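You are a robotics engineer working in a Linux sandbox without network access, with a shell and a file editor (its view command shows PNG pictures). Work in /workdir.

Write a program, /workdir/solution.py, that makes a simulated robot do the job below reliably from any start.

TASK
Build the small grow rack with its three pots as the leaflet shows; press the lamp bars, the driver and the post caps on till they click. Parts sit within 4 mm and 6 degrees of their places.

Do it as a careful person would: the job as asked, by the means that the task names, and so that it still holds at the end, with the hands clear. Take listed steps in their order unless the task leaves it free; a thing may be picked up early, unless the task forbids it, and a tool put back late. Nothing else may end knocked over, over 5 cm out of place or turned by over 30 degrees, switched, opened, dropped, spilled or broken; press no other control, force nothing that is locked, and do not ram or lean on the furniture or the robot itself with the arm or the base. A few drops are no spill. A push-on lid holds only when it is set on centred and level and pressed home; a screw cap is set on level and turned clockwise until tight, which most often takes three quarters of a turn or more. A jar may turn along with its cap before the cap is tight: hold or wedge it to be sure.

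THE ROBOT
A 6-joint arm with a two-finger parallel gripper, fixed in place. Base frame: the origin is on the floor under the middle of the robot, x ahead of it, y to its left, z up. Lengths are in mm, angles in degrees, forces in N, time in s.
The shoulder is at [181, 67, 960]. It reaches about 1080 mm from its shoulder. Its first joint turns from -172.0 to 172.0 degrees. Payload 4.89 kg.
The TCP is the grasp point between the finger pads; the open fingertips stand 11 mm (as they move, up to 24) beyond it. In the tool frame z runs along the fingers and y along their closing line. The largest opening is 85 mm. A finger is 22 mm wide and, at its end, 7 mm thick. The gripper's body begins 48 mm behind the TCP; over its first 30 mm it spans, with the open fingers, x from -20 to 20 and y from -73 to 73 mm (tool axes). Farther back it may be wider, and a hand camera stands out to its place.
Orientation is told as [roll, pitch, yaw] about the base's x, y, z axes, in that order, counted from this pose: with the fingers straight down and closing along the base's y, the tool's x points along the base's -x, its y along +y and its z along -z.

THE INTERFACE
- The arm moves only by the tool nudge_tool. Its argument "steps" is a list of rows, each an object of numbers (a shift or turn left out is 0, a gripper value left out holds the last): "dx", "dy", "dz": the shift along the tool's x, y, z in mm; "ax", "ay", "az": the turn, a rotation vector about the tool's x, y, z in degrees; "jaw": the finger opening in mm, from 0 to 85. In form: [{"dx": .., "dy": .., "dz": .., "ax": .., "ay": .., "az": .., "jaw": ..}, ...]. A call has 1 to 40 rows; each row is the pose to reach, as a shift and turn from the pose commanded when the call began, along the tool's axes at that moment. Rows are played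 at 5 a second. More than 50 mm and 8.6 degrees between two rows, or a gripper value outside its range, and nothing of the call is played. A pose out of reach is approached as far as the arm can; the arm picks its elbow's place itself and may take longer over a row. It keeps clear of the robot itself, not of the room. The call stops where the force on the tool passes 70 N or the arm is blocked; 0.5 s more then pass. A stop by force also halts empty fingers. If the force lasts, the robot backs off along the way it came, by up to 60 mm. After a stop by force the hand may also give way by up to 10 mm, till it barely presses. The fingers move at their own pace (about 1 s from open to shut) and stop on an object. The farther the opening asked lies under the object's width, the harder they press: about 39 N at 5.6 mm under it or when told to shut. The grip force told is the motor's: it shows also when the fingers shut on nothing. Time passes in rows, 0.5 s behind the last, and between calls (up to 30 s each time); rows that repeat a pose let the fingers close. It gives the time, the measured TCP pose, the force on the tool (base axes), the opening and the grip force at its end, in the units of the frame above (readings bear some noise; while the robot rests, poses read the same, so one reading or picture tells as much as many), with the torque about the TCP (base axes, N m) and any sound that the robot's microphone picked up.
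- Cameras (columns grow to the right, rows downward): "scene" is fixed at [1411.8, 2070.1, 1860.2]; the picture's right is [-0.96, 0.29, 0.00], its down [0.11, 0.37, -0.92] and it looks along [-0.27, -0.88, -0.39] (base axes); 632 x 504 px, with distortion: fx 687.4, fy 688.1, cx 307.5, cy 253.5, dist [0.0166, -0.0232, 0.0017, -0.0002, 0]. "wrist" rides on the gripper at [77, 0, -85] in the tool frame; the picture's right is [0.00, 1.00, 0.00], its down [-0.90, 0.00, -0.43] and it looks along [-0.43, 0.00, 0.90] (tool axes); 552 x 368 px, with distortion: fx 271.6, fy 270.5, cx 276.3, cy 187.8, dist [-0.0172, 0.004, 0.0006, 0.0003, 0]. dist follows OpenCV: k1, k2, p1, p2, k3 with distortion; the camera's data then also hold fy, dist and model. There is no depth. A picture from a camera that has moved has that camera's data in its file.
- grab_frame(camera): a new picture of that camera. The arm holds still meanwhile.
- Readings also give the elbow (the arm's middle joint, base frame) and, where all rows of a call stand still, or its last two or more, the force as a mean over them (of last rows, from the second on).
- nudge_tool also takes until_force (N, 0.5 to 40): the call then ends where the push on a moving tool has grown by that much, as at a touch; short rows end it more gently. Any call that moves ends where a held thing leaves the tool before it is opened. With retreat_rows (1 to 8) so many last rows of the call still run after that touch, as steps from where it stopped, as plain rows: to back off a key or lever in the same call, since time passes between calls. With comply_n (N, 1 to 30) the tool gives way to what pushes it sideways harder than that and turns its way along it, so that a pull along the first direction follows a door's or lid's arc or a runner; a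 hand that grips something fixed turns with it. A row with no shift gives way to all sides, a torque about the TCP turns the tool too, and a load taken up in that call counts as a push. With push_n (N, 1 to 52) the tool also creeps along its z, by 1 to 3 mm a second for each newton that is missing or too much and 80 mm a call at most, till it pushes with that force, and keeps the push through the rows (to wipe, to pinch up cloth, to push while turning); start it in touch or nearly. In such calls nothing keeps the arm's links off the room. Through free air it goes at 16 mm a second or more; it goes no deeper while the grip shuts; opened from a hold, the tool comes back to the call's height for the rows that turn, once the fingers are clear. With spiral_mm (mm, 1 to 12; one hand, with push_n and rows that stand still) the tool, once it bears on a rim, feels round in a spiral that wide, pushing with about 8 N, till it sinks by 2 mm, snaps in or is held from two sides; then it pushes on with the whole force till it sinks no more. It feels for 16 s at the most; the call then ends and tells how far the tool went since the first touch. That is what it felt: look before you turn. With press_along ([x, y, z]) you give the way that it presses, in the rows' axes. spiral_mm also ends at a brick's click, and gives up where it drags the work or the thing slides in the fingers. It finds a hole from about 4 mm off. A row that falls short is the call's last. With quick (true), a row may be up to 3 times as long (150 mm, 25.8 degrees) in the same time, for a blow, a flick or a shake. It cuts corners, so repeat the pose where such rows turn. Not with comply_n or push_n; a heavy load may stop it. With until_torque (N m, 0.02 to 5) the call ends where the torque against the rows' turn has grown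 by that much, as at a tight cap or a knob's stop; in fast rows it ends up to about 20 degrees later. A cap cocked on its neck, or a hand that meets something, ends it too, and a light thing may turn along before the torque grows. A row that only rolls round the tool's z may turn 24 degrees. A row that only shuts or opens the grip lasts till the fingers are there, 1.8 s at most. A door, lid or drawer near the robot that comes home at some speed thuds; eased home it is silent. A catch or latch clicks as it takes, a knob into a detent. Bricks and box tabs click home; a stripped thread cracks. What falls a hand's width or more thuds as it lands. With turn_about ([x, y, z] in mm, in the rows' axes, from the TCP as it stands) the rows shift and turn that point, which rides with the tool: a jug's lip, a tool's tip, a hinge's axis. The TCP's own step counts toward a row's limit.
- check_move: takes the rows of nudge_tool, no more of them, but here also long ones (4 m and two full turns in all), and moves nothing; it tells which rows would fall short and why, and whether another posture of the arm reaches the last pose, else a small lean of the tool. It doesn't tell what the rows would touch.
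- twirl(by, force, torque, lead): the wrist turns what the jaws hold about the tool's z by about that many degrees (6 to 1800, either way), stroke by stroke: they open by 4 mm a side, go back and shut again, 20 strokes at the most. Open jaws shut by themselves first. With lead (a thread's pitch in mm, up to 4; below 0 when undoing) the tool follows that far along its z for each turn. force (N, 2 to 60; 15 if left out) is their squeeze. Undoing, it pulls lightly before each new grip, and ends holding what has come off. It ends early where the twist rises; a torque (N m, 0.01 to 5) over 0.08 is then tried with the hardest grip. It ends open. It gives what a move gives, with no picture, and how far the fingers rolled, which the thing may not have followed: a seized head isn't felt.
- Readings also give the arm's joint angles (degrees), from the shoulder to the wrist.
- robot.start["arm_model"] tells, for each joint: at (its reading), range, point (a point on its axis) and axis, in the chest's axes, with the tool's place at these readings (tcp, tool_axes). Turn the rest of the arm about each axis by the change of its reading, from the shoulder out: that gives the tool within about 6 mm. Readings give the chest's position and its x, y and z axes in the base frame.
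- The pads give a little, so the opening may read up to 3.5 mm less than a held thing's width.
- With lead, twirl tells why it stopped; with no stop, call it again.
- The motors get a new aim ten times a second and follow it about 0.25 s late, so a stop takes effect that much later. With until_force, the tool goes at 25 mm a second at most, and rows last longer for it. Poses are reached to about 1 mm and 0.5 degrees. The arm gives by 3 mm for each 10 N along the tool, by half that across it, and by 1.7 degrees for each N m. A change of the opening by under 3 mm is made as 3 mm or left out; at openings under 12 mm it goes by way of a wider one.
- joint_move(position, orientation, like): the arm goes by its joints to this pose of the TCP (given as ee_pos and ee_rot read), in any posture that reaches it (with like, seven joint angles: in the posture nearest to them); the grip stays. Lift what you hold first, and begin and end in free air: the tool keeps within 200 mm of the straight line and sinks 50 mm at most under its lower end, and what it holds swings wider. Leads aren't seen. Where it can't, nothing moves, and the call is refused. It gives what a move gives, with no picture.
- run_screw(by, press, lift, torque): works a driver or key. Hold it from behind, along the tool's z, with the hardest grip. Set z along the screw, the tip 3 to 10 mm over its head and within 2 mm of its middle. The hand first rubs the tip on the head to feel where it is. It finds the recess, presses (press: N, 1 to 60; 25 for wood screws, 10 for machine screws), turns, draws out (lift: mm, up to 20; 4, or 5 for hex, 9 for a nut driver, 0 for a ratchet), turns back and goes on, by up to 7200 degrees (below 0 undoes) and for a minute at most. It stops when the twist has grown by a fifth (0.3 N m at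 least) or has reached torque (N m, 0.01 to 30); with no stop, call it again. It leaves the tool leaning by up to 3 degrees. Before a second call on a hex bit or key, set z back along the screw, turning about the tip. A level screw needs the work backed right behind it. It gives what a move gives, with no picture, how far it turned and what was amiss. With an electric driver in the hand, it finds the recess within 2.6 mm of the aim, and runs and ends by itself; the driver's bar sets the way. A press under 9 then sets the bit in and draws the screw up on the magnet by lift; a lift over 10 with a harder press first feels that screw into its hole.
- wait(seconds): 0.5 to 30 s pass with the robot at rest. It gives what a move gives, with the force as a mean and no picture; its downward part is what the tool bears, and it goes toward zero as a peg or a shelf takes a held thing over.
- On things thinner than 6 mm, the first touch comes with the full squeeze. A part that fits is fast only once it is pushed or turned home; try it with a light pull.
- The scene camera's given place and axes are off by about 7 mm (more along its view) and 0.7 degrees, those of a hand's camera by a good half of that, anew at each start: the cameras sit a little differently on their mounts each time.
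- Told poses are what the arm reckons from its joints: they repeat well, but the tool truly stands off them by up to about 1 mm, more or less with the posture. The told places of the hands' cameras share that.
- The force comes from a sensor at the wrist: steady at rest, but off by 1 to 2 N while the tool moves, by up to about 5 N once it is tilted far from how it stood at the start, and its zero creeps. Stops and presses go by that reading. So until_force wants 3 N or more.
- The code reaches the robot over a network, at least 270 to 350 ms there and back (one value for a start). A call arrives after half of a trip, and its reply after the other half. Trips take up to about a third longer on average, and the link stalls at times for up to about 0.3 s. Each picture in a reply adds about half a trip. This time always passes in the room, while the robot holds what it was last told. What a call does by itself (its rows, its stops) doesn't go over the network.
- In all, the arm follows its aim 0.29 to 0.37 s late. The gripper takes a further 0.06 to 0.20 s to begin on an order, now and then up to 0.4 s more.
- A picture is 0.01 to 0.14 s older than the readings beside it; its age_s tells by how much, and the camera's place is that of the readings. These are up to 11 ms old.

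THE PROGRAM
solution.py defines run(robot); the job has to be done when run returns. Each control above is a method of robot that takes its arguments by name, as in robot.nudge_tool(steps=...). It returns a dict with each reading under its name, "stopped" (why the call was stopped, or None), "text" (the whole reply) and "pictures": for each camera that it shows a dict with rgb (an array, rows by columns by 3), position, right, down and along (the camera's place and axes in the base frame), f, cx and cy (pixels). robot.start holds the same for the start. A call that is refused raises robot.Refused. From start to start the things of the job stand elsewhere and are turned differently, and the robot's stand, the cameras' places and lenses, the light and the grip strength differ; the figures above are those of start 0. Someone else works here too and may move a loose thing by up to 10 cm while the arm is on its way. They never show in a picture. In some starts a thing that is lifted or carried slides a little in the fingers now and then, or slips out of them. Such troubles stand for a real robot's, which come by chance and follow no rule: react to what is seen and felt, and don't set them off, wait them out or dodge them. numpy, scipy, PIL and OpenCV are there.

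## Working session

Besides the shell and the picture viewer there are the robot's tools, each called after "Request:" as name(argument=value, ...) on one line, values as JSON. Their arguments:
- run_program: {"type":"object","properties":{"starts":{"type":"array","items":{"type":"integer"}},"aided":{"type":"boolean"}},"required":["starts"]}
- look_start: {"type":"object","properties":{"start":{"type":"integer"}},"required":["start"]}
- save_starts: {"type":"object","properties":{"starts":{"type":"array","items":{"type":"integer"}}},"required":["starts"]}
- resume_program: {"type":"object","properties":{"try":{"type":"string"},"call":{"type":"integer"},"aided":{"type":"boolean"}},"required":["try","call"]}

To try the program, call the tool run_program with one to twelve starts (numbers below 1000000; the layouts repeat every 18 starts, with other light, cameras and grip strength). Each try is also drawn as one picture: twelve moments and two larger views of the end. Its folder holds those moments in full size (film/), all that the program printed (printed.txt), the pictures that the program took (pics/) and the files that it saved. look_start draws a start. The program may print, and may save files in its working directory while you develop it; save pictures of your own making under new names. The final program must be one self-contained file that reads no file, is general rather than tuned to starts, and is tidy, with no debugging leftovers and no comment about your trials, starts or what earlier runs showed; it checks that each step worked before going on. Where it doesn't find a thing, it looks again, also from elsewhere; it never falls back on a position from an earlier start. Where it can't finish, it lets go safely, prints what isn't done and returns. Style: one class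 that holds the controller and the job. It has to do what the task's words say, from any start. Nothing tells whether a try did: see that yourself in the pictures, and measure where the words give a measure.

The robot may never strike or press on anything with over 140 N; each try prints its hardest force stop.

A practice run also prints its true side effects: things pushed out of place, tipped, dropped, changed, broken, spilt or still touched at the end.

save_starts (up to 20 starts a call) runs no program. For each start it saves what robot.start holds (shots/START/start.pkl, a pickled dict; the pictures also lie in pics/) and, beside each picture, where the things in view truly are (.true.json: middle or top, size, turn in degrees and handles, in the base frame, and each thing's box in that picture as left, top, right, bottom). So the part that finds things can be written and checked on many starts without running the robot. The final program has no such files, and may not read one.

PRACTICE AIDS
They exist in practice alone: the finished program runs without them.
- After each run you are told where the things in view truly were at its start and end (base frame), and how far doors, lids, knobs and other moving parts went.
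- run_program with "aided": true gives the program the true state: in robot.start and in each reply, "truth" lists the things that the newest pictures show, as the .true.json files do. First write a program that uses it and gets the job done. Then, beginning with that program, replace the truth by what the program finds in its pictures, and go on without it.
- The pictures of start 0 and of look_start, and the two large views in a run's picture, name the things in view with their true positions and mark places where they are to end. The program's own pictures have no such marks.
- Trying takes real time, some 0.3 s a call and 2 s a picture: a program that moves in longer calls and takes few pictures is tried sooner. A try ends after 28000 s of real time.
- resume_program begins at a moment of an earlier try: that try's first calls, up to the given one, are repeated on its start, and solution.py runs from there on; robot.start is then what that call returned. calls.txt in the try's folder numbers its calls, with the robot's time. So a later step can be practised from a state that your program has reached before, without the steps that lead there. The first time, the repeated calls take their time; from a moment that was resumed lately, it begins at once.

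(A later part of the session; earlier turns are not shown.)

Request:
run_program(starts=[154,155,156,157,158,159,160,161,162,163,164,165])

```text
start 154: the program ran to its end; ended at 1250 s after 507 calls; force stops 0; side effects: none; picture: runs/060_start154/film.png
truly, at the start (base frame, mm): drip tray middle [447.0, -611.0, 758.0], turned 0.0 degrees; kale pot middle [587.0, -537.0, 780.0], turned -138.0 degrees; shiso pot middle [460.0, -410.0, 780.0], turned -135.0 degrees; radish pot middle [524.0, -452.0, 780.0], turned -150.0 degrees; chrome post middle [817.0, -60.0, 835.0], turned -135.0 degrees; tapered collar middle [457.0, -304.0, 758.0], turned -144.0 degrees; chrome post middle [863.0, -106.0, 835.0], turned -135.0 degrees; tapered collar middle [525.0, -366.0, 758.0], turned -135.0 degrees; chrome post middle [909.0, -152.0, 835.0], turned -135.0 degrees; tapered collar middle [361.0, -429.0, 758.0], turned 158.0 degrees; chrome post middle [955.0, -198.0, 835.0], turned -135.0 degrees; tapered collar middle [587.0, -412.0, 758.0], turned -47.0 degrees; lamp frame middle [1029.0, -1.0, 760.0], turned -153.0 degrees; lamp bar middle [665.0, -212.0, 763.0], turned -135.0 degrees; lamp bar middle [725.0, -71.0, 760.0], turned 52.0 degrees; clip-on driver middle [665.0, -515.0, 762.0], turned -41.0 degrees
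truly, at the end (base frame, mm): drip tray middle [758.0, -303.0, 782.0], turned 45.0 degrees; kale pot middle [809.0, -251.0, 808.0], turned -135.0 degrees; shiso pot middle [757.0, -302.0, 808.0], turned 135.0 degrees; radish pot middle [705.0, -355.0, 808.0], turned 135.0 degrees; chrome post middle [808.0, -165.0, 841.0], turned -135.0 degrees; chrome post middle [617.0, -355.0, 841.0], turned -135.0 degrees; tapered collar middle [617.0, -355.0, 901.0], turned -134.0 degrees; chrome post middle [896.0, -252.0, 841.0], turned -136.0 degrees; tapered collar middle [808.0, -165.0, 901.0], turned 156.0 degrees; chrome post middle [705.0, -443.0, 841.0], turned -135.0 degrees; lamp frame middle [757.0, -304.0, 906.0], turned 45.0 degrees; lamp bar middle [782.0, -330.0, 920.0], turned -135.0 degrees; lamp bar middle [731.0, -279.0, 920.0], turned -135.0 degrees; clip-on driver middle [757.0, -304.0, 926.0], turned -135.0 degrees; post cap middle [896.0, -252.0, 926.0], turned 88.0 degrees; post cap middle [617.0, -355.0, 926.0], turned -130.0 degrees
The rack is built.

start 155: the program ran to its end; ended at 1333 s after 563 calls; force stops 0; side effects: none; picture: runs/060_start155/film.png
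truly, at the start (base frame, mm): drip tray middle [448.0, -653.0, 756.0], turned 111.0 degrees; kale pot middle [622.0, -573.0, 780.0], turned -138.0 degrees; shiso pot middle [495.0, -446.0, 780.0], turned -135.0 degrees; radish pot middle [546.0, -506.0, 780.0], turned -89.0 degrees; chrome post middle [852.0, -96.0, 835.0], turned -135.0 degrees; tapered collar middle [489.0, -349.0, 758.0], turned -77.0 degrees; chrome post middle [898.0, -142.0, 835.0], turned -135.0 degrees; tapered collar middle [582.0, -369.0, 758.0], turned 27.0 degrees; chrome post middle [944.0, -188.0, 835.0], turned -135.0 degrees; tapered collar middle [602.0, -444.0, 758.0], turned -135.0 degrees; chrome post middle [990.0, -234.0, 835.0], turned -135.0 degrees; tapered collar middle [645.0, -487.0, 758.0], turned -135.0 degrees; lamp frame middle [1059.0, -4.0, 760.0], turned -118.0 degrees; lamp bar middle [700.0, -248.0, 763.0], turned -135.0 degrees; lamp bar middle [634.0, -157.0, 748.0], turned 44.0 degrees; clip-on driver middle [693.0, -538.0, 762.0], turned -45.0 degrees
truly, at the end (base frame, mm): drip tray middle [791.0, -341.0, 782.0], turned -135.0 degrees; kale pot middle [843.0, -290.0, 808.0], turned -135.0 degrees; shiso pot middle [790.0, -341.0, 808.0], turned -46.0 degrees; radish pot middle [739.0, -392.0, 808.0], turned 45.0 degrees; chrome post middle [844.0, -201.0, 841.0], turned -135.0 degrees; tapered collar middle [844.0, -201.0, 901.0], turned -81.0 degrees; chrome post middle [653.0, -391.0, 841.0], turned -135.0 degrees; chrome post middle [931.0, -288.0, 841.0], turned -135.0 degrees; tapered collar middle [653.0, -391.0, 901.0], turned -121.0 degrees; chrome post middle [740.0, -479.0, 841.0], turned -165.0 degrees; lamp frame middle [792.0, -340.0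, 906.0], turned -135.0 degrees; lamp bar middle [817.0, -365.0, 920.0], turned 45.0 degrees; lamp bar middle [767.0, -314.0, 920.0], turned 45.0 degrees; clip-on driver middle [792.0, -340.0, 926.0], turned -135.0 degrees; post cap middle [653.0, -391.0, 926.0], turned 125.0 degrees; post cap middle [931.0, -288.0, 926.0], turned -152.0 degrees
The rack is built.

start 156: the program ran to its end; ended at 1308 s after 532 calls; force stops 0; side effects: none; picture: runs/060_start156/film.png
truly, at the start (base frame, mm): drip tray middle [382.0, -403.0, 758.0], turned -45.0 degrees; kale pot middle [535.0, -421.0, 780.0], turned 88.0 degrees; shiso pot middle [358.0, -222.0, 780.0], turned -46.0 degrees; radish pot middle [452.0, -332.0, 780.0], turned -132.0 degrees; chrome post middle [746.0, 81.0, 835.0], turned -135.0 degrees; tapered collar middle [390.0, -168.0, 758.0], turned 124.0 degrees; chrome post middle [792.0, 35.0, 835.0], turned -135.0 degrees; tapered collar middle [454.0, -225.0, 758.0], turned -135.0 degrees; chrome post middle [838.0, -11.0, 835.0], turned -135.0 degrees; tapered collar middle [496.0, -267.0, 758.0], turned -135.0 degrees; chrome post middle [884.0, -57.0, 835.0], turned -135.0 degrees; tapered collar middle [539.0, -323.0, 758.0], turned -64.0 degrees; lamp frame middle [906.0, 187.0, 760.0], turned 157.0 degrees; lamp bar middle [594.0, -71.0, 763.0], turned -135.0 degrees; lamp bar middle [555.0, -32.0, 763.0], turned -135.0 degrees; clip-on driver middle [587.0, -361.0, 762.0], turned -45.0 degrees
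truly, at the end (base frame, mm): drip tray middle [688.0, -163.0, 782.0], turned 45.0 degrees; kale pot middle [739.0, -110.0, 808.0], turned 45.0 degrees; shiso pot middle [688.0, -162.0, 808.0], turned -135.0 degrees; radish pot middle [636.0, -214.0, 808.0], turned 135.0 degrees; chrome post middle [738.0, -23.0, 841.0], turned -135.0 degrees; tapered collar middle [738.0, -23.0, 901.0], turned 120.0 degrees; chrome post middle [547.0, -214.0, 841.0], turned -135.0 degrees; chrome post middle [825.0, -111.0, 841.0], turned -136.0 degrees; tapered collar middle [547.0, -215.0, 901.0], turned -121.0 degrees; chrome post middle [634.0, -302.0, 841.0], turned -135.0 degrees; lamp frame middle [686.0, -163.0, 906.0], turned -135.0 degrees; lamp bar middle [711.0, -188.0, 920.0], turned -135.0 degrees; lamp bar middle [660.0, -137.0, 920.0], turned 45.0 degrees; clip-on driver middle [686.0, -163.0, 926.0], turned -135.0 degrees; post cap middle [634.0, -302.0, 926.0], turned -167.0 degrees; post cap middle [825.0, -111.0, 926.0], turned 2.0 degrees
Trying again: the cap has been moved.
The rack is built.

start 157: the program ran to its end; ended at 1315 s after 540 calls; force stops 0; side effects: none; picture: runs/060_start157/film.png
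truly, at the start (base frame, mm): drip tray middle [346.0, -580.0, 758.0], turned -45.0 degrees; kale pot middle [481.0, -573.0, 780.0], turned -138.0 degrees; shiso pot middle [354.0, -445.0, 780.0], turned -135.0 degrees; radish pot middle [417.0, -509.0, 780.0], turned -132.0 degrees; chrome post middle [711.0, -95.0, 835.0], turned -135.0 degrees; tapered collar middle [365.0, -342.0, 758.0], turned -124.0 degrees; chrome post middle [757.0, -141.0, 835.0], turned -135.0 degrees; tapered collar middle [465.0, -370.0, 758.0], turned -34.0 degrees; chrome post middle [803.0, -187.0, 835.0], turned -135.0 degrees; tapered collar middle [461.0, -444.0, 758.0], turned -135.0 degrees; chrome post middle [849.0, -233.0, 835.0], turned -135.0 degrees; tapered collar middle [503.0, -486.0, 758.0], turned -135.0 degrees; lamp frame middle [909.0, -52.0, 760.0], turned 148.0 degrees; lamp bar middle [559.0, -247.0, 763.0], turned -135.0 degrees; lamp bar middle [520.0, -209.0, 763.0], turned -135.0 degrees; clip-on driver middle [552.0, -537.0, 762.0], turned -45.0 degrees
truly, at the end (base frame, mm): drip tray middle [651.0, -340.0, 782.0], turned 45.0 degrees; kale pot middle [704.0, -289.0, 808.0], turned -136.0 degrees; shiso pot middle [651.0, -341.0, 808.0], turned -46.0 degrees; radish pot middle [599.0, -392.0, 808.0], turned -46.0 degrees; chrome post middle [702.0, -200.0, 841.0], turned -134.0 degrees; tapered collar middle [702.0, -200.0, 901.0], turned -127.0 degrees; chrome post middle [511.0, -391.0, 841.0], turned -135.0 degrees; tapered collar middle [511.0, -392.0, 901.0], turned -49.0 degrees; chrome post middle [790.0, -288.0, 841.0], turned -135.0 degrees; chrome post middle [599.0, -479.0, 841.0], turned -135.0 degrees; lamp frame middle [651.0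, -339.0, 906.0], turned 45.0 degrees; lamp bar middle [676.0, -365.0, 920.0], turned 45.0 degrees; lamp bar middle [625.0, -314.0, 920.0], turned -135.0 degrees; clip-on driver middle [651.0, -339.0, 926.0], turned 45.0 degrees; post cap middle [599.0, -479.0, 926.0], turned 115.0 degrees; post cap middle [790.0, -288.0, 926.0], turned 41.0 degrees
Trying again: the driver isn't where it was seen.
The rack is built.

start 158: the program ran to its end; ended at 1582 s after 623 calls; force stops 0; side effects: none; picture: runs/060_start158/film.png
truly, at the start (base frame, mm): drip tray middle [372.0, -638.0, 757.0], turned -114.0 degrees; kale pot middle [516.0, -537.0, 780.0], turned -138.0 degrees; shiso pot middle [378.0, -436.0, 780.0], turned 112.0 degrees; radish pot middle [472.0, -474.0, 780.0], turned -26.0 degrees; chrome post middle [746.0, -60.0, 835.0], turned -135.0 degrees; tapered collar middle [299.0, -384.0, 758.0], turned -15.0 degrees; chrome post middle [792.0, -106.0, 835.0], turned -135.0 degrees; tapered collar middle [454.0, -366.0, 758.0], turned -135.0 degrees; chrome post middle [838.0, -152.0, 835.0], turned -135.0 degrees; tapered collar middle [495.0, -396.0, 758.0], turned 58.0 degrees; chrome post middle [884.0, -198.0, 835.0], turned -135.0 degrees; tapered collar middle [539.0, -451.0, 758.0], turned -135.0 degrees; lamp frame middle [928.0, 62.0, 760.0], turned 51.0 degrees; lamp bar middle [594.0, -212.0, 763.0], turned -135.0 degrees; lamp bar middle [572.0, -182.0, 763.0], turned -135.0 degrees; clip-on driver middle [587.0, -502.0, 762.0], turned -45.0 degrees
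truly, at the end (base frame, mm): drip tray middle [685.0, -304.0, 782.0], turned 45.0 degrees; kale pot middle [737.0, -252.0, 808.0], turned -135.0 degrees; shiso pot middle [685.0, -304.0, 808.0], turned 45.0 degrees; radish pot middle [633.0, -355.0, 808.0], turned -135.0 degrees; chrome post middle [738.0, -165.0, 841.0], turned -135.0 degrees; tapered collar middle [738.0, -165.0, 901.0], turned -14.0 degrees; chrome post middle [547.0, -356.0, 841.0], turned -135.0 degrees; chrome post middle [825.0, -253.0, 841.0], turned -135.0 degrees; tapered collar middle [546.0, -355.0, 901.0], turned 27.0 degrees; chrome post middle [634.0, -444.0, 841.0], turned -135.0 degrees; lamp frame middle [686.0, -304.0, 906.0], turned -135.0 degrees; lamp bar middle [711.0, -329.0, 920.0], turned 45.0 degrees; lamp bar middle [660.0, -278.0, 920.0], turned 45.0 degrees; clip-on driver middle [686.0, -304.0, 926.0], turned -135.0 degrees; post cap middle [826.0, -252.0, 926.0], turned -166.0 degrees; post cap middle [546.0, -356.0, 926.0], turned -155.0 degrees
The rack is built.

start 159: the program ran to its end; ended at 1273 s after 538 calls; force stops 0; side effects: none; picture: runs/060_start159/film.png
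truly, at the start (base frame, mm): drip tray middle [330.0, -660.0, 757.0], turned -98.0 degrees; kale pot middle [481.0, -573.0, 780.0], turned -138.0 degrees; shiso pot middle [313.0, -383.0, 780.0], turned 61.0 degrees; radish pot middle [417.0, -509.0, 780.0], turned -132.0 degrees; chrome post middle [711.0, -96.0, 835.0], turned -135.0 degrees; tapered collar middle [363.0, -299.0, 756.0], turned -34.0 degrees; chrome post middle [757.0, -142.0, 835.0], turned -135.0 degrees; tapered collar middle [414.0, -359.0, 758.0], turned 79.0 degrees; chrome post middle [803.0, -188.0, 835.0], turned -135.0 degrees; tapered collar middle [370.0, -434.0, 758.0], turned -9.0 degrees; chrome post middle [848.0, -234.0, 835.0], turned -135.0 degrees; tapered collar middle [327.0, -468.0, 758.0], turned 178.0 degrees; lamp frame middle [882.0, -22.0, 760.0], turned 162.0 degrees; lamp bar middle [546.0, -252.0, 763.0], turned 51.0 degrees; lamp bar middle [520.0, -209.0, 763.0], turned -135.0 degrees; clip-on driver middle [483.0, -459.0, 762.0], turned -76.0 degrees
truly, at the end (base frame, mm): drip tray middle [650.0, -338.0, 782.0], turned 45.0 degrees; kale pot middle [701.0, -286.0, 808.0], turned -135.0 degrees; shiso pot middle [650.0, -338.0, 808.0], turned -45.0 degrees; radish pot middle [599.0, -391.0, 808.0], turned 135.0 degrees; chrome post middle [702.0, -200.0, 841.0], turned -135.0 degrees; chrome post middle [511.0, -391.0, 841.0], turned -135.0 degrees; chrome post middle [790.0, -288.0, 841.0], turned -135.0 degrees; tapered collar middle [511.0, -391.0, 901.0], turned -7.0 degrees; chrome post middle [599.0, -479.0, 841.0], turned -135.0 degrees; tapered collar middle [703.0, -200.0, 901.0], turned 177.0 degrees; lamp frame middle [651.0, -339.0, 906.0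], turned -135.0 degrees; lamp bar middle [676.0, -365.0, 920.0], turned 45.0 degrees; lamp bar middle [625.0, -314.0, 920.0], turned -135.0 degrees; clip-on driver middle [651.0, -339.0, 926.0], turned -135.0 degrees; post cap middle [599.0, -479.0, 926.0], turned 95.0 degrees; post cap middle [790.0, -288.0, 926.0], turned 43.0 degrees
The rack is built.

start 160: the program ran to its end; ended at 1256 s after 529 calls; force stops 0; side effects: none; picture: runs/060_start160/film.png
truly, at the start (base frame, mm): drip tray middle [307.0, -642.0, 757.0], turned -162.0 degrees; kale pot middle [480.0, -542.0, 780.0], turned -136.0 degrees; shiso pot middle [318.0, -410.0, 780.0], turned -135.0 degrees; radish pot middle [382.0, -474.0, 780.0], turned -132.0 degrees; chrome post middle [675.0, -60.0, 835.0], turned -135.0 degrees; tapered collar middle [222.0, -402.0, 758.0], turned -111.0 degrees; chrome post middle [721.0, -106.0, 835.0], turned -135.0 degrees; tapered collar middle [364.0, -330.0, 758.0], turned -3.0 degrees; chrome post middle [767.0, -152.0, 835.0], turned -135.0 degrees; tapered collar middle [426.0, -409.0, 758.0], turned -135.0 degrees; chrome post middle [813.0, -198.0, 835.0], turned -135.0 degrees; tapered collar middle [468.0, -451.0, 758.0], turned -135.0 degrees; lamp frame middle [916.0, -37.0, 760.0], turned -42.0 degrees; lamp bar middle [523.0, -212.0, 763.0], turned -135.0 degrees; lamp bar middle [484.0, -173.0, 763.0], turned -135.0 degrees; clip-on driver middle [537.0, -499.0, 762.0], turned 132.0 degrees
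truly, at the end (base frame, mm): drip tray middle [615.0, -304.0, 782.0], turned -135.0 degrees; kale pot middle [667.0, -252.0, 808.0], turned -135.0 degrees; shiso pot middle [614.0, -304.0, 808.0], turned 135.0 degrees; radish pot middle [563.0, -356.0, 808.0], turned 135.0 degrees; chrome post middle [667.0, -165.0, 841.0], turned -135.0 degrees; tapered collar middle [667.0, -165.0, 901.0], turned -126.0 degrees; chrome post middle [476.0, -356.0, 841.0], turned -135.0 degrees; chrome post middle [754.0, -253.0, 841.0], turned -135.0 degrees; tapered collar middle [476.0, -356.0, 901.0], turned -121.0 degrees; chrome post middle [564.0, -444.0, 841.0], turned -141.0 degrees; lamp frame middle [615.0, -304.0, 906.0], turned 45.0 degrees; lamp bar middle [641.0, -330.0, 920.0], turned -135.0 degrees; lamp bar middle [590.0, -279.0, 920.0], turned -135.0 degrees; clip-on driver middle [615.0, -304.0, 926.0], turned 45.0 degrees; post cap middle [564.0, -444.0, 926.0], turned -107.0 degrees; post cap middle [754.0, -252.0, 926.0], turned 92.0 degrees
The rack is built.

start 161: the program ran to its end; ended at 1387 s after 555 calls; force stops 0; side effects: none; picture: runs/060_start161/film.png
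truly, at the start (base frame, mm): drip tray middle [344.0, -646.0, 758.0], turned 141.0 degrees; kale pot middle [470.0, -599.0, 780.0], turned 22.0 degrees; shiso pot middle [334.0, -407.0, 780.0], turned -140.0 degrees; radish pot middle [417.0, -509.0, 780.0], turned -132.0 degrees; chrome post middle [711.0, -95.0, 835.0], turned -135.0 degrees; tapered collar middle [376.0, -359.0, 758.0], turned -135.0 degrees; chrome post middle [757.0, -141.0, 835.0], turned -135.0 degrees; tapered collar middle [419.0, -402.0, 758.0], turned -135.0 degrees; chrome post middle [803.0, -187.0, 835.0], turned -135.0 degrees; chrome post middle [849.0, -233.0, 835.0], turned -135.0 degrees; tapered collar middle [503.0, -486.0, 758.0], turned -135.0 degrees; lamp frame middle [859.0, -60.0, 760.0], turned -45.0 degrees; lamp bar middle [559.0, -247.0, 763.0], turned -135.0 degrees; lamp bar middle [448.0, -202.0, 748.0], turned -136.0 degrees; clip-on driver middle [568.0, -561.0, 762.0], turned 20.0 degrees; post cap middle [453.0, -361.0, 756.0], turned -135.0 degrees
truly, at the end (base frame, mm): drip tray middle [652.0, -339.0, 782.0], turned -135.0 degrees; kale pot middle [703.0, -287.0, 808.0], turned 45.0 degrees; shiso pot middle [651.0, -339.0, 808.0], turned 135.0 degrees; radish pot middle [599.0, -391.0, 808.0], turned 135.0 degrees; chrome post middle [702.0, -200.0, 841.0], turned -135.0 degrees; chrome post middle [512.0, -391.0, 841.0], turned -135.0 degrees; tapered collar middle [512.0, -391.0, 901.0], turned -136.0 degrees; chrome post middle [790.0, -288.0, 841.0], turned -135.0 degrees; tapered collar middle [702.0, -199.0, 901.0], turned 78.0 degrees; chrome post middle [599.0, -479.0, 841.0], turned -136.0 degrees; lamp frame middle [651.0, -339.0,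 906.0], turned 45.0 degrees; lamp bar middle [676.0, -364.0, 920.0], turned 45.0 degrees; lamp bar middle [625.0, -314.0, 920.0], turned 45.0 degrees; clip-on driver middle [651.0, -339.0, 926.0], turned 45.0 degrees; post cap middle [790.0, -288.0, 926.0], turned 45.0 degrees; post cap middle [512.0, -391.0, 926.0], turned -135.0 degrees
Trying again: the radish pot isn't where it was seen.
Trying again: stopped in row 4: the held thing left the tool.
The rack is built.

start 162: the program ran to its end; ended at 1374 s after 556 calls; force stops 0; side effects: none; picture: runs/060_start162/film.png
truly, at the start (base frame, mm): drip tray middle [437.0, -655.0, 756.0], turned -125.0 degrees; kale pot middle [622.0, -573.0, 780.0], turned -138.0 degrees; shiso pot middle [495.0, -446.0, 780.0], turned -135.0 degrees; radish pot middle [452.0, -393.0, 780.0], turned -44.0 degrees; chrome post middle [852.0, -96.0, 835.0], turned -135.0 degrees; tapered collar middle [479.0, -337.0, 758.0], turned 85.0 degrees; chrome post middle [898.0, -142.0, 835.0], turned -135.0 degrees; tapered collar middle [560.0, -402.0, 758.0], turned -135.0 degrees; chrome post middle [944.0, -188.0, 835.0], turned -135.0 degrees; tapered collar middle [616.0, -442.0, 758.0], turned 63.0 degrees; chrome post middle [990.0, -234.0, 835.0], turned -135.0 degrees; tapered collar middle [518.0, -509.0, 758.0], turned -110.0 degrees; lamp frame middle [1059.0, -31.0, 760.0], turned 71.0 degrees; lamp bar middle [700.0, -248.0, 763.0], turned -135.0 degrees; lamp bar middle [671.0, -127.0, 754.0], turned 53.0 degrees; clip-on driver middle [693.0, -538.0, 762.0], turned -45.0 degrees
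truly, at the end (base frame, mm): drip tray middle [792.0, -340.0, 782.0], turned 45.0 degrees; kale pot middle [844.0, -289.0, 808.0], turned -135.0 degrees; shiso pot middle [792.0, -340.0, 808.0], turned 135.0 degrees; radish pot middle [740.0, -392.0, 808.0], turned -136.0 degrees; chrome post middle [844.0, -201.0, 841.0], turned -135.0 degrees; chrome post middle [652.0, -391.0, 841.0], turned -135.0 degrees; tapered collar middle [652.0, -391.0, 901.0], turned -134.0 degrees; chrome post middle [931.0, -288.0, 841.0], turned -135.0 degrees; chrome post middle [740.0, -479.0, 841.0], turned -165.0 degrees; tapered collar middle [844.0, -200.0, 901.0], turned -113.0 degrees; lamp frame middle [792.0, -339.0, 906.0], turned 45.0 degrees; lamp bar middle [817.0, -365.0, 920.0], turned -135.0 degrees; lamp bar middle [766.0, -314.0, 920.0], turned -135.0 degrees; clip-on driver middle [792.0, -339.0, 926.0], turned -135.0 degrees; post cap middle [740.0, -479.0, 926.0], turned -105.0 degrees; post cap middle [931.0, -288.0, 926.0], turned 18.0 degrees
The rack is built.

start 163: the program ran to its end; ended at 1268 s after 527 calls; force stops 0; side effects: none; picture: runs/060_start163/film.png
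truly, at the start (base frame, mm): drip tray middle [376.0, -545.0, 758.0], turned 93.0 degrees; kale pot middle [516.0, -467.0, 780.0], turned -138.0 degrees; shiso pot middle [378.0, -320.0, 780.0], turned -12.0 degrees; radish pot middle [439.0, -385.0, 780.0], turned 98.0 degrees; chrome post middle [746.0, 10.0, 835.0], turned -135.0 degrees; chrome post middle [792.0, -36.0, 835.0], turned -135.0 degrees; tapered collar middle [290.0, -344.0, 758.0], turned -47.0 degrees; chrome post middle [838.0, -81.0, 835.0], turned -135.0 degrees; tapered collar middle [496.0, -338.0, 758.0], turned -135.0 degrees; chrome post middle [884.0, -127.0, 835.0], turned -135.0 degrees; tapered collar middle [539.0, -381.0, 758.0], turned -135.0 degrees; lamp frame middle [943.0, 128.0, 760.0], turned 171.0 degrees; lamp bar middle [578.0, -144.0, 763.0], turned 42.0 degrees; lamp bar middle [581.0, 10.0, 748.0], turned 49.0 degrees; clip-on driver middle [608.0, -430.0, 762.0], turned -70.0 degrees; post cap middle [445.0, -290.0, 756.0], turned -144.0 degrees
truly, at the end (base frame, mm): drip tray middle [686.0, -233.0, 782.0], turned -135.0 degrees; kale pot middle [738.0, -181.0, 808.0], turned -135.0 degrees; shiso pot middle [686.0, -232.0, 808.0], turned -135.0 degrees; radish pot middle [635.0, -285.0, 808.0], turned 45.0 degrees; chrome post middle [738.0, -94.0, 841.0], turned -135.0 degrees; chrome post middle [547.0, -285.0, 841.0], turned -135.0 degrees; tapered collar middle [737.0, -95.0, 901.0], turned -47.0 degrees; chrome post middle [825.0, -182.0, 841.0], turned -135.0 degrees; tapered collar middle [547.0, -286.0, 901.0], turned -119.0 degrees; chrome post middle [634.0, -373.0, 841.0], turned -135.0 degrees; lamp frame middle [686.0, -234.0, 906.0], turned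 -135.0 degrees; lamp bar middle [712.0, -259.0, 920.0], turned -135.0 degrees; lamp bar middle [660.0, -208.0, 920.0], turned 45.0 degrees; clip-on driver middle [686.0, -234.0, 926.0], turned -135.0 degrees; post cap middle [634.0, -373.0, 926.0], turned -145.0 degrees; post cap middle [826.0, -182.0, 926.0], turned 69.0 degrees
Trying again: the radish pot isn't where it was seen.
The rack is built.

start 164: the program ran to its end; ended at 1464 s after 599 calls; force stops 0; side effects: none; picture: runs/060_start164/film.png
truly, at the start (base frame, mm): drip tray middle [276.0, -690.0, 756.0], turned -31.0 degrees; kale pot middle [443.0, -634.0, 780.0], turned 136.0 degrees; shiso pot middle [327.0, -499.0, 780.0], turned 55.0 degrees; radish pot middle [382.0, -544.0, 780.0], turned -132.0 degrees; chrome post middle [675.0, -131.0, 835.0], turned -135.0 degrees; tapered collar middle [274.0, -543.0, 758.0], turned 137.0 degrees; chrome post middle [721.0, -177.0, 835.0], turned -135.0 degrees; tapered collar middle [396.0, -380.0, 758.0], turned 136.0 degrees; chrome post middle [767.0, -223.0, 835.0], turned -135.0 degrees; tapered collar middle [219.0, -499.0, 758.0], turned -63.0 degrees; chrome post middle [813.0, -269.0, 835.0], turned -135.0 degrees; tapered collar middle [468.0, -522.0, 758.0], turned -135.0 degrees; lamp frame middle [890.0, -44.0, 760.0], turned 172.0 degrees; lamp bar middle [523.0, -283.0, 763.0], turned -135.0 degrees; lamp bar middle [458.0, -170.0, 750.0], turned 50.0 degrees; clip-on driver middle [516.0, -573.0, 762.0], turned -45.0 degrees
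truly, at the end (base frame, mm): drip tray middle [616.0, -373.0, 782.0], turned 45.0 degrees; kale pot middle [667.0, -321.0, 808.0], turned 136.0 degrees; shiso pot middle [616.0, -374.0, 808.0], turned -44.0 degrees; radish pot middle [564.0, -426.0, 808.0], turned 135.0 degrees; chrome post middle [667.0, -235.0, 841.0], turned -135.0 degrees; chrome post middle [476.0, -427.0, 841.0], turned -135.0 degrees; tapered collar middle [476.0, -427.0, 901.0], turned 136.0 degrees; chrome post middle [755.0, -323.0, 841.0], turned -135.0 degrees; tapered collar middle [667.0, -235.0, 901.0], turned -62.0 degrees; chrome post middle [564.0, -514.0, 841.0], turned -135.0 degrees; lamp frame middle [615.0, -374.0, 906.0], turned -135.0 degrees; lamp bar middle [641.0, -400.0, 920.0], turned 45.0 degrees; lamp bar middle [590.0, -349.0, 920.0], turned -135.0 degrees; clip-on driver middle [615.0, -374.0, 926.0], turned -135.0 degrees; post cap middle [476.0, -427.0, 926.0], turned -98.0 degrees; post cap middle [755.0, -323.0, 926.0], turned 68.0 degrees
Trying again: stopped in row 4: the held thing left the tool.
Trying again: stopped in row 5: the held thing left the tool.
The rack is built.

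start 165: the program ran to its end; ended at 1293 s after 538 calls; force stops 0; side effects: none; picture: runs/060_start165/film.png
truly, at the start (base frame, mm): drip tray middle [363.0, -557.0, 756.0], turned -36.0 degrees; kale pot middle [528.0, -507.0, 780.0], turned 86.0 degrees; shiso pot middle [309.0, -366.0, 780.0], turned 159.0 degrees; radish pot middle [452.0, -385.0, 780.0], turned -137.0 degrees; chrome post middle [746.0, 11.0, 835.0], turned -135.0 degrees; tapered collar middle [412.0, -253.0, 758.0], turned -135.0 degrees; chrome post middle [792.0, -35.0, 835.0], turned -135.0 degrees; tapered collar middle [445.0, -223.0, 758.0], turned 59.0 degrees; chrome post middle [838.0, -81.0, 835.0], turned -135.0 degrees; tapered collar middle [496.0, -338.0, 758.0], turned -135.0 degrees; chrome post middle [884.0, -127.0, 835.0], turned -135.0 degrees; tapered collar middle [385.0, -347.0, 758.0], turned 24.0 degrees; lamp frame middle [940.0, 119.0, 760.0], turned 13.0 degrees; lamp bar middle [594.0, -141.0, 763.0], turned -135.0 degrees; lamp bar middle [555.0, -103.0, 763.0], turned -135.0 degrees; clip-on driver middle [573.0, -421.0, 762.0], turned 30.0 degrees
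truly, at the end (base frame, mm): drip tray middle [687.0, -234.0, 782.0], turned 45.0 degrees; kale pot middle [738.0, -181.0, 808.0], turned 45.0 degrees; shiso pot middle [687.0, -233.0, 808.0], turned 45.0 degrees; radish pot middle [635.0, -285.0, 808.0], turned 135.0 degrees; chrome post middle [738.0, -94.0, 841.0], turned -135.0 degrees; chrome post middle [547.0, -285.0, 841.0], turned -135.0 degrees; tapered collar middle [547.0, -285.0, 901.0], turned 29.0 degrees; chrome post middle [825.0, -182.0, 841.0], turned -135.0 degrees; chrome post middle [634.0, -373.0, 841.0], turned -136.0 degrees; tapered collar middle [738.0, -94.0, 901.0], turned 22.0 degrees; lamp frame middle [686.0, -233.0, 906.0], turned -135.0 degrees; lamp bar middle [711.0, -258.0, 920.0], turned 45.0 degrees; lamp bar middle [660.0, -207.0, 920.0], turned 45.0 degrees; clip-on driver middle [686.0, -233.0, 926.0], turned 45.0 degrees; post cap middle [634.0, -373.0, 926.0], turned 30.0 degrees; post cap middle [825.0, -181.0, 926.0], turned -165.0 degrees
Trying again: the tray has been moved.
The rack is built.
```

```bash
cd /workdir; for d in runs/060_start*; do echo -n "${d#runs/060_}: "; awk '/^=====/{n=$2; k=0} /^DOWN /{k++; if(k>1) printf "probe:%s%d ", n, k} /^PUT/{printf "put:%s ", $2} /^FINGER/{printf "finger:%s ", $2} /^STAGE 38/{printf "38N:%s:%s ", n, $4} /^TROUBLE/{printf "[%s:%s] ", n, substr($0,9,28)} END{print ""}' $d/log.txt; done; grep -h "^CHECK" runs/060*/log.txt | awk '{print $2}' | sort | uniq -c
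```

```text
start154: 
start155: put:cap put:frame 38N:bar:True 
start156: [cap:the cap has been moved] 
start157: [driver:the driver isn't where it wa] 
start158: put:cap put:cap put:cap put:cap 
start159: probe:frame2 put:cap 
start160: probe:post2 probe:post3 put:frame 
start161: [radish:the radish pot isn't where i] [collar:stopped in row 4: the held t] 
start162: put:cap probe:shiso2 put:frame 
start163: [radish:the radish pot isn't where i] 
start164: [collar:stopped in row 4: the held t] put:bar [driver:stopped in row 5: the held t] 
start165: [tray:the tray has been moved] 
     48 collar
     12 frame
     12 kale
     48 post
     12 radish
     12 shiso
     12 tray
```

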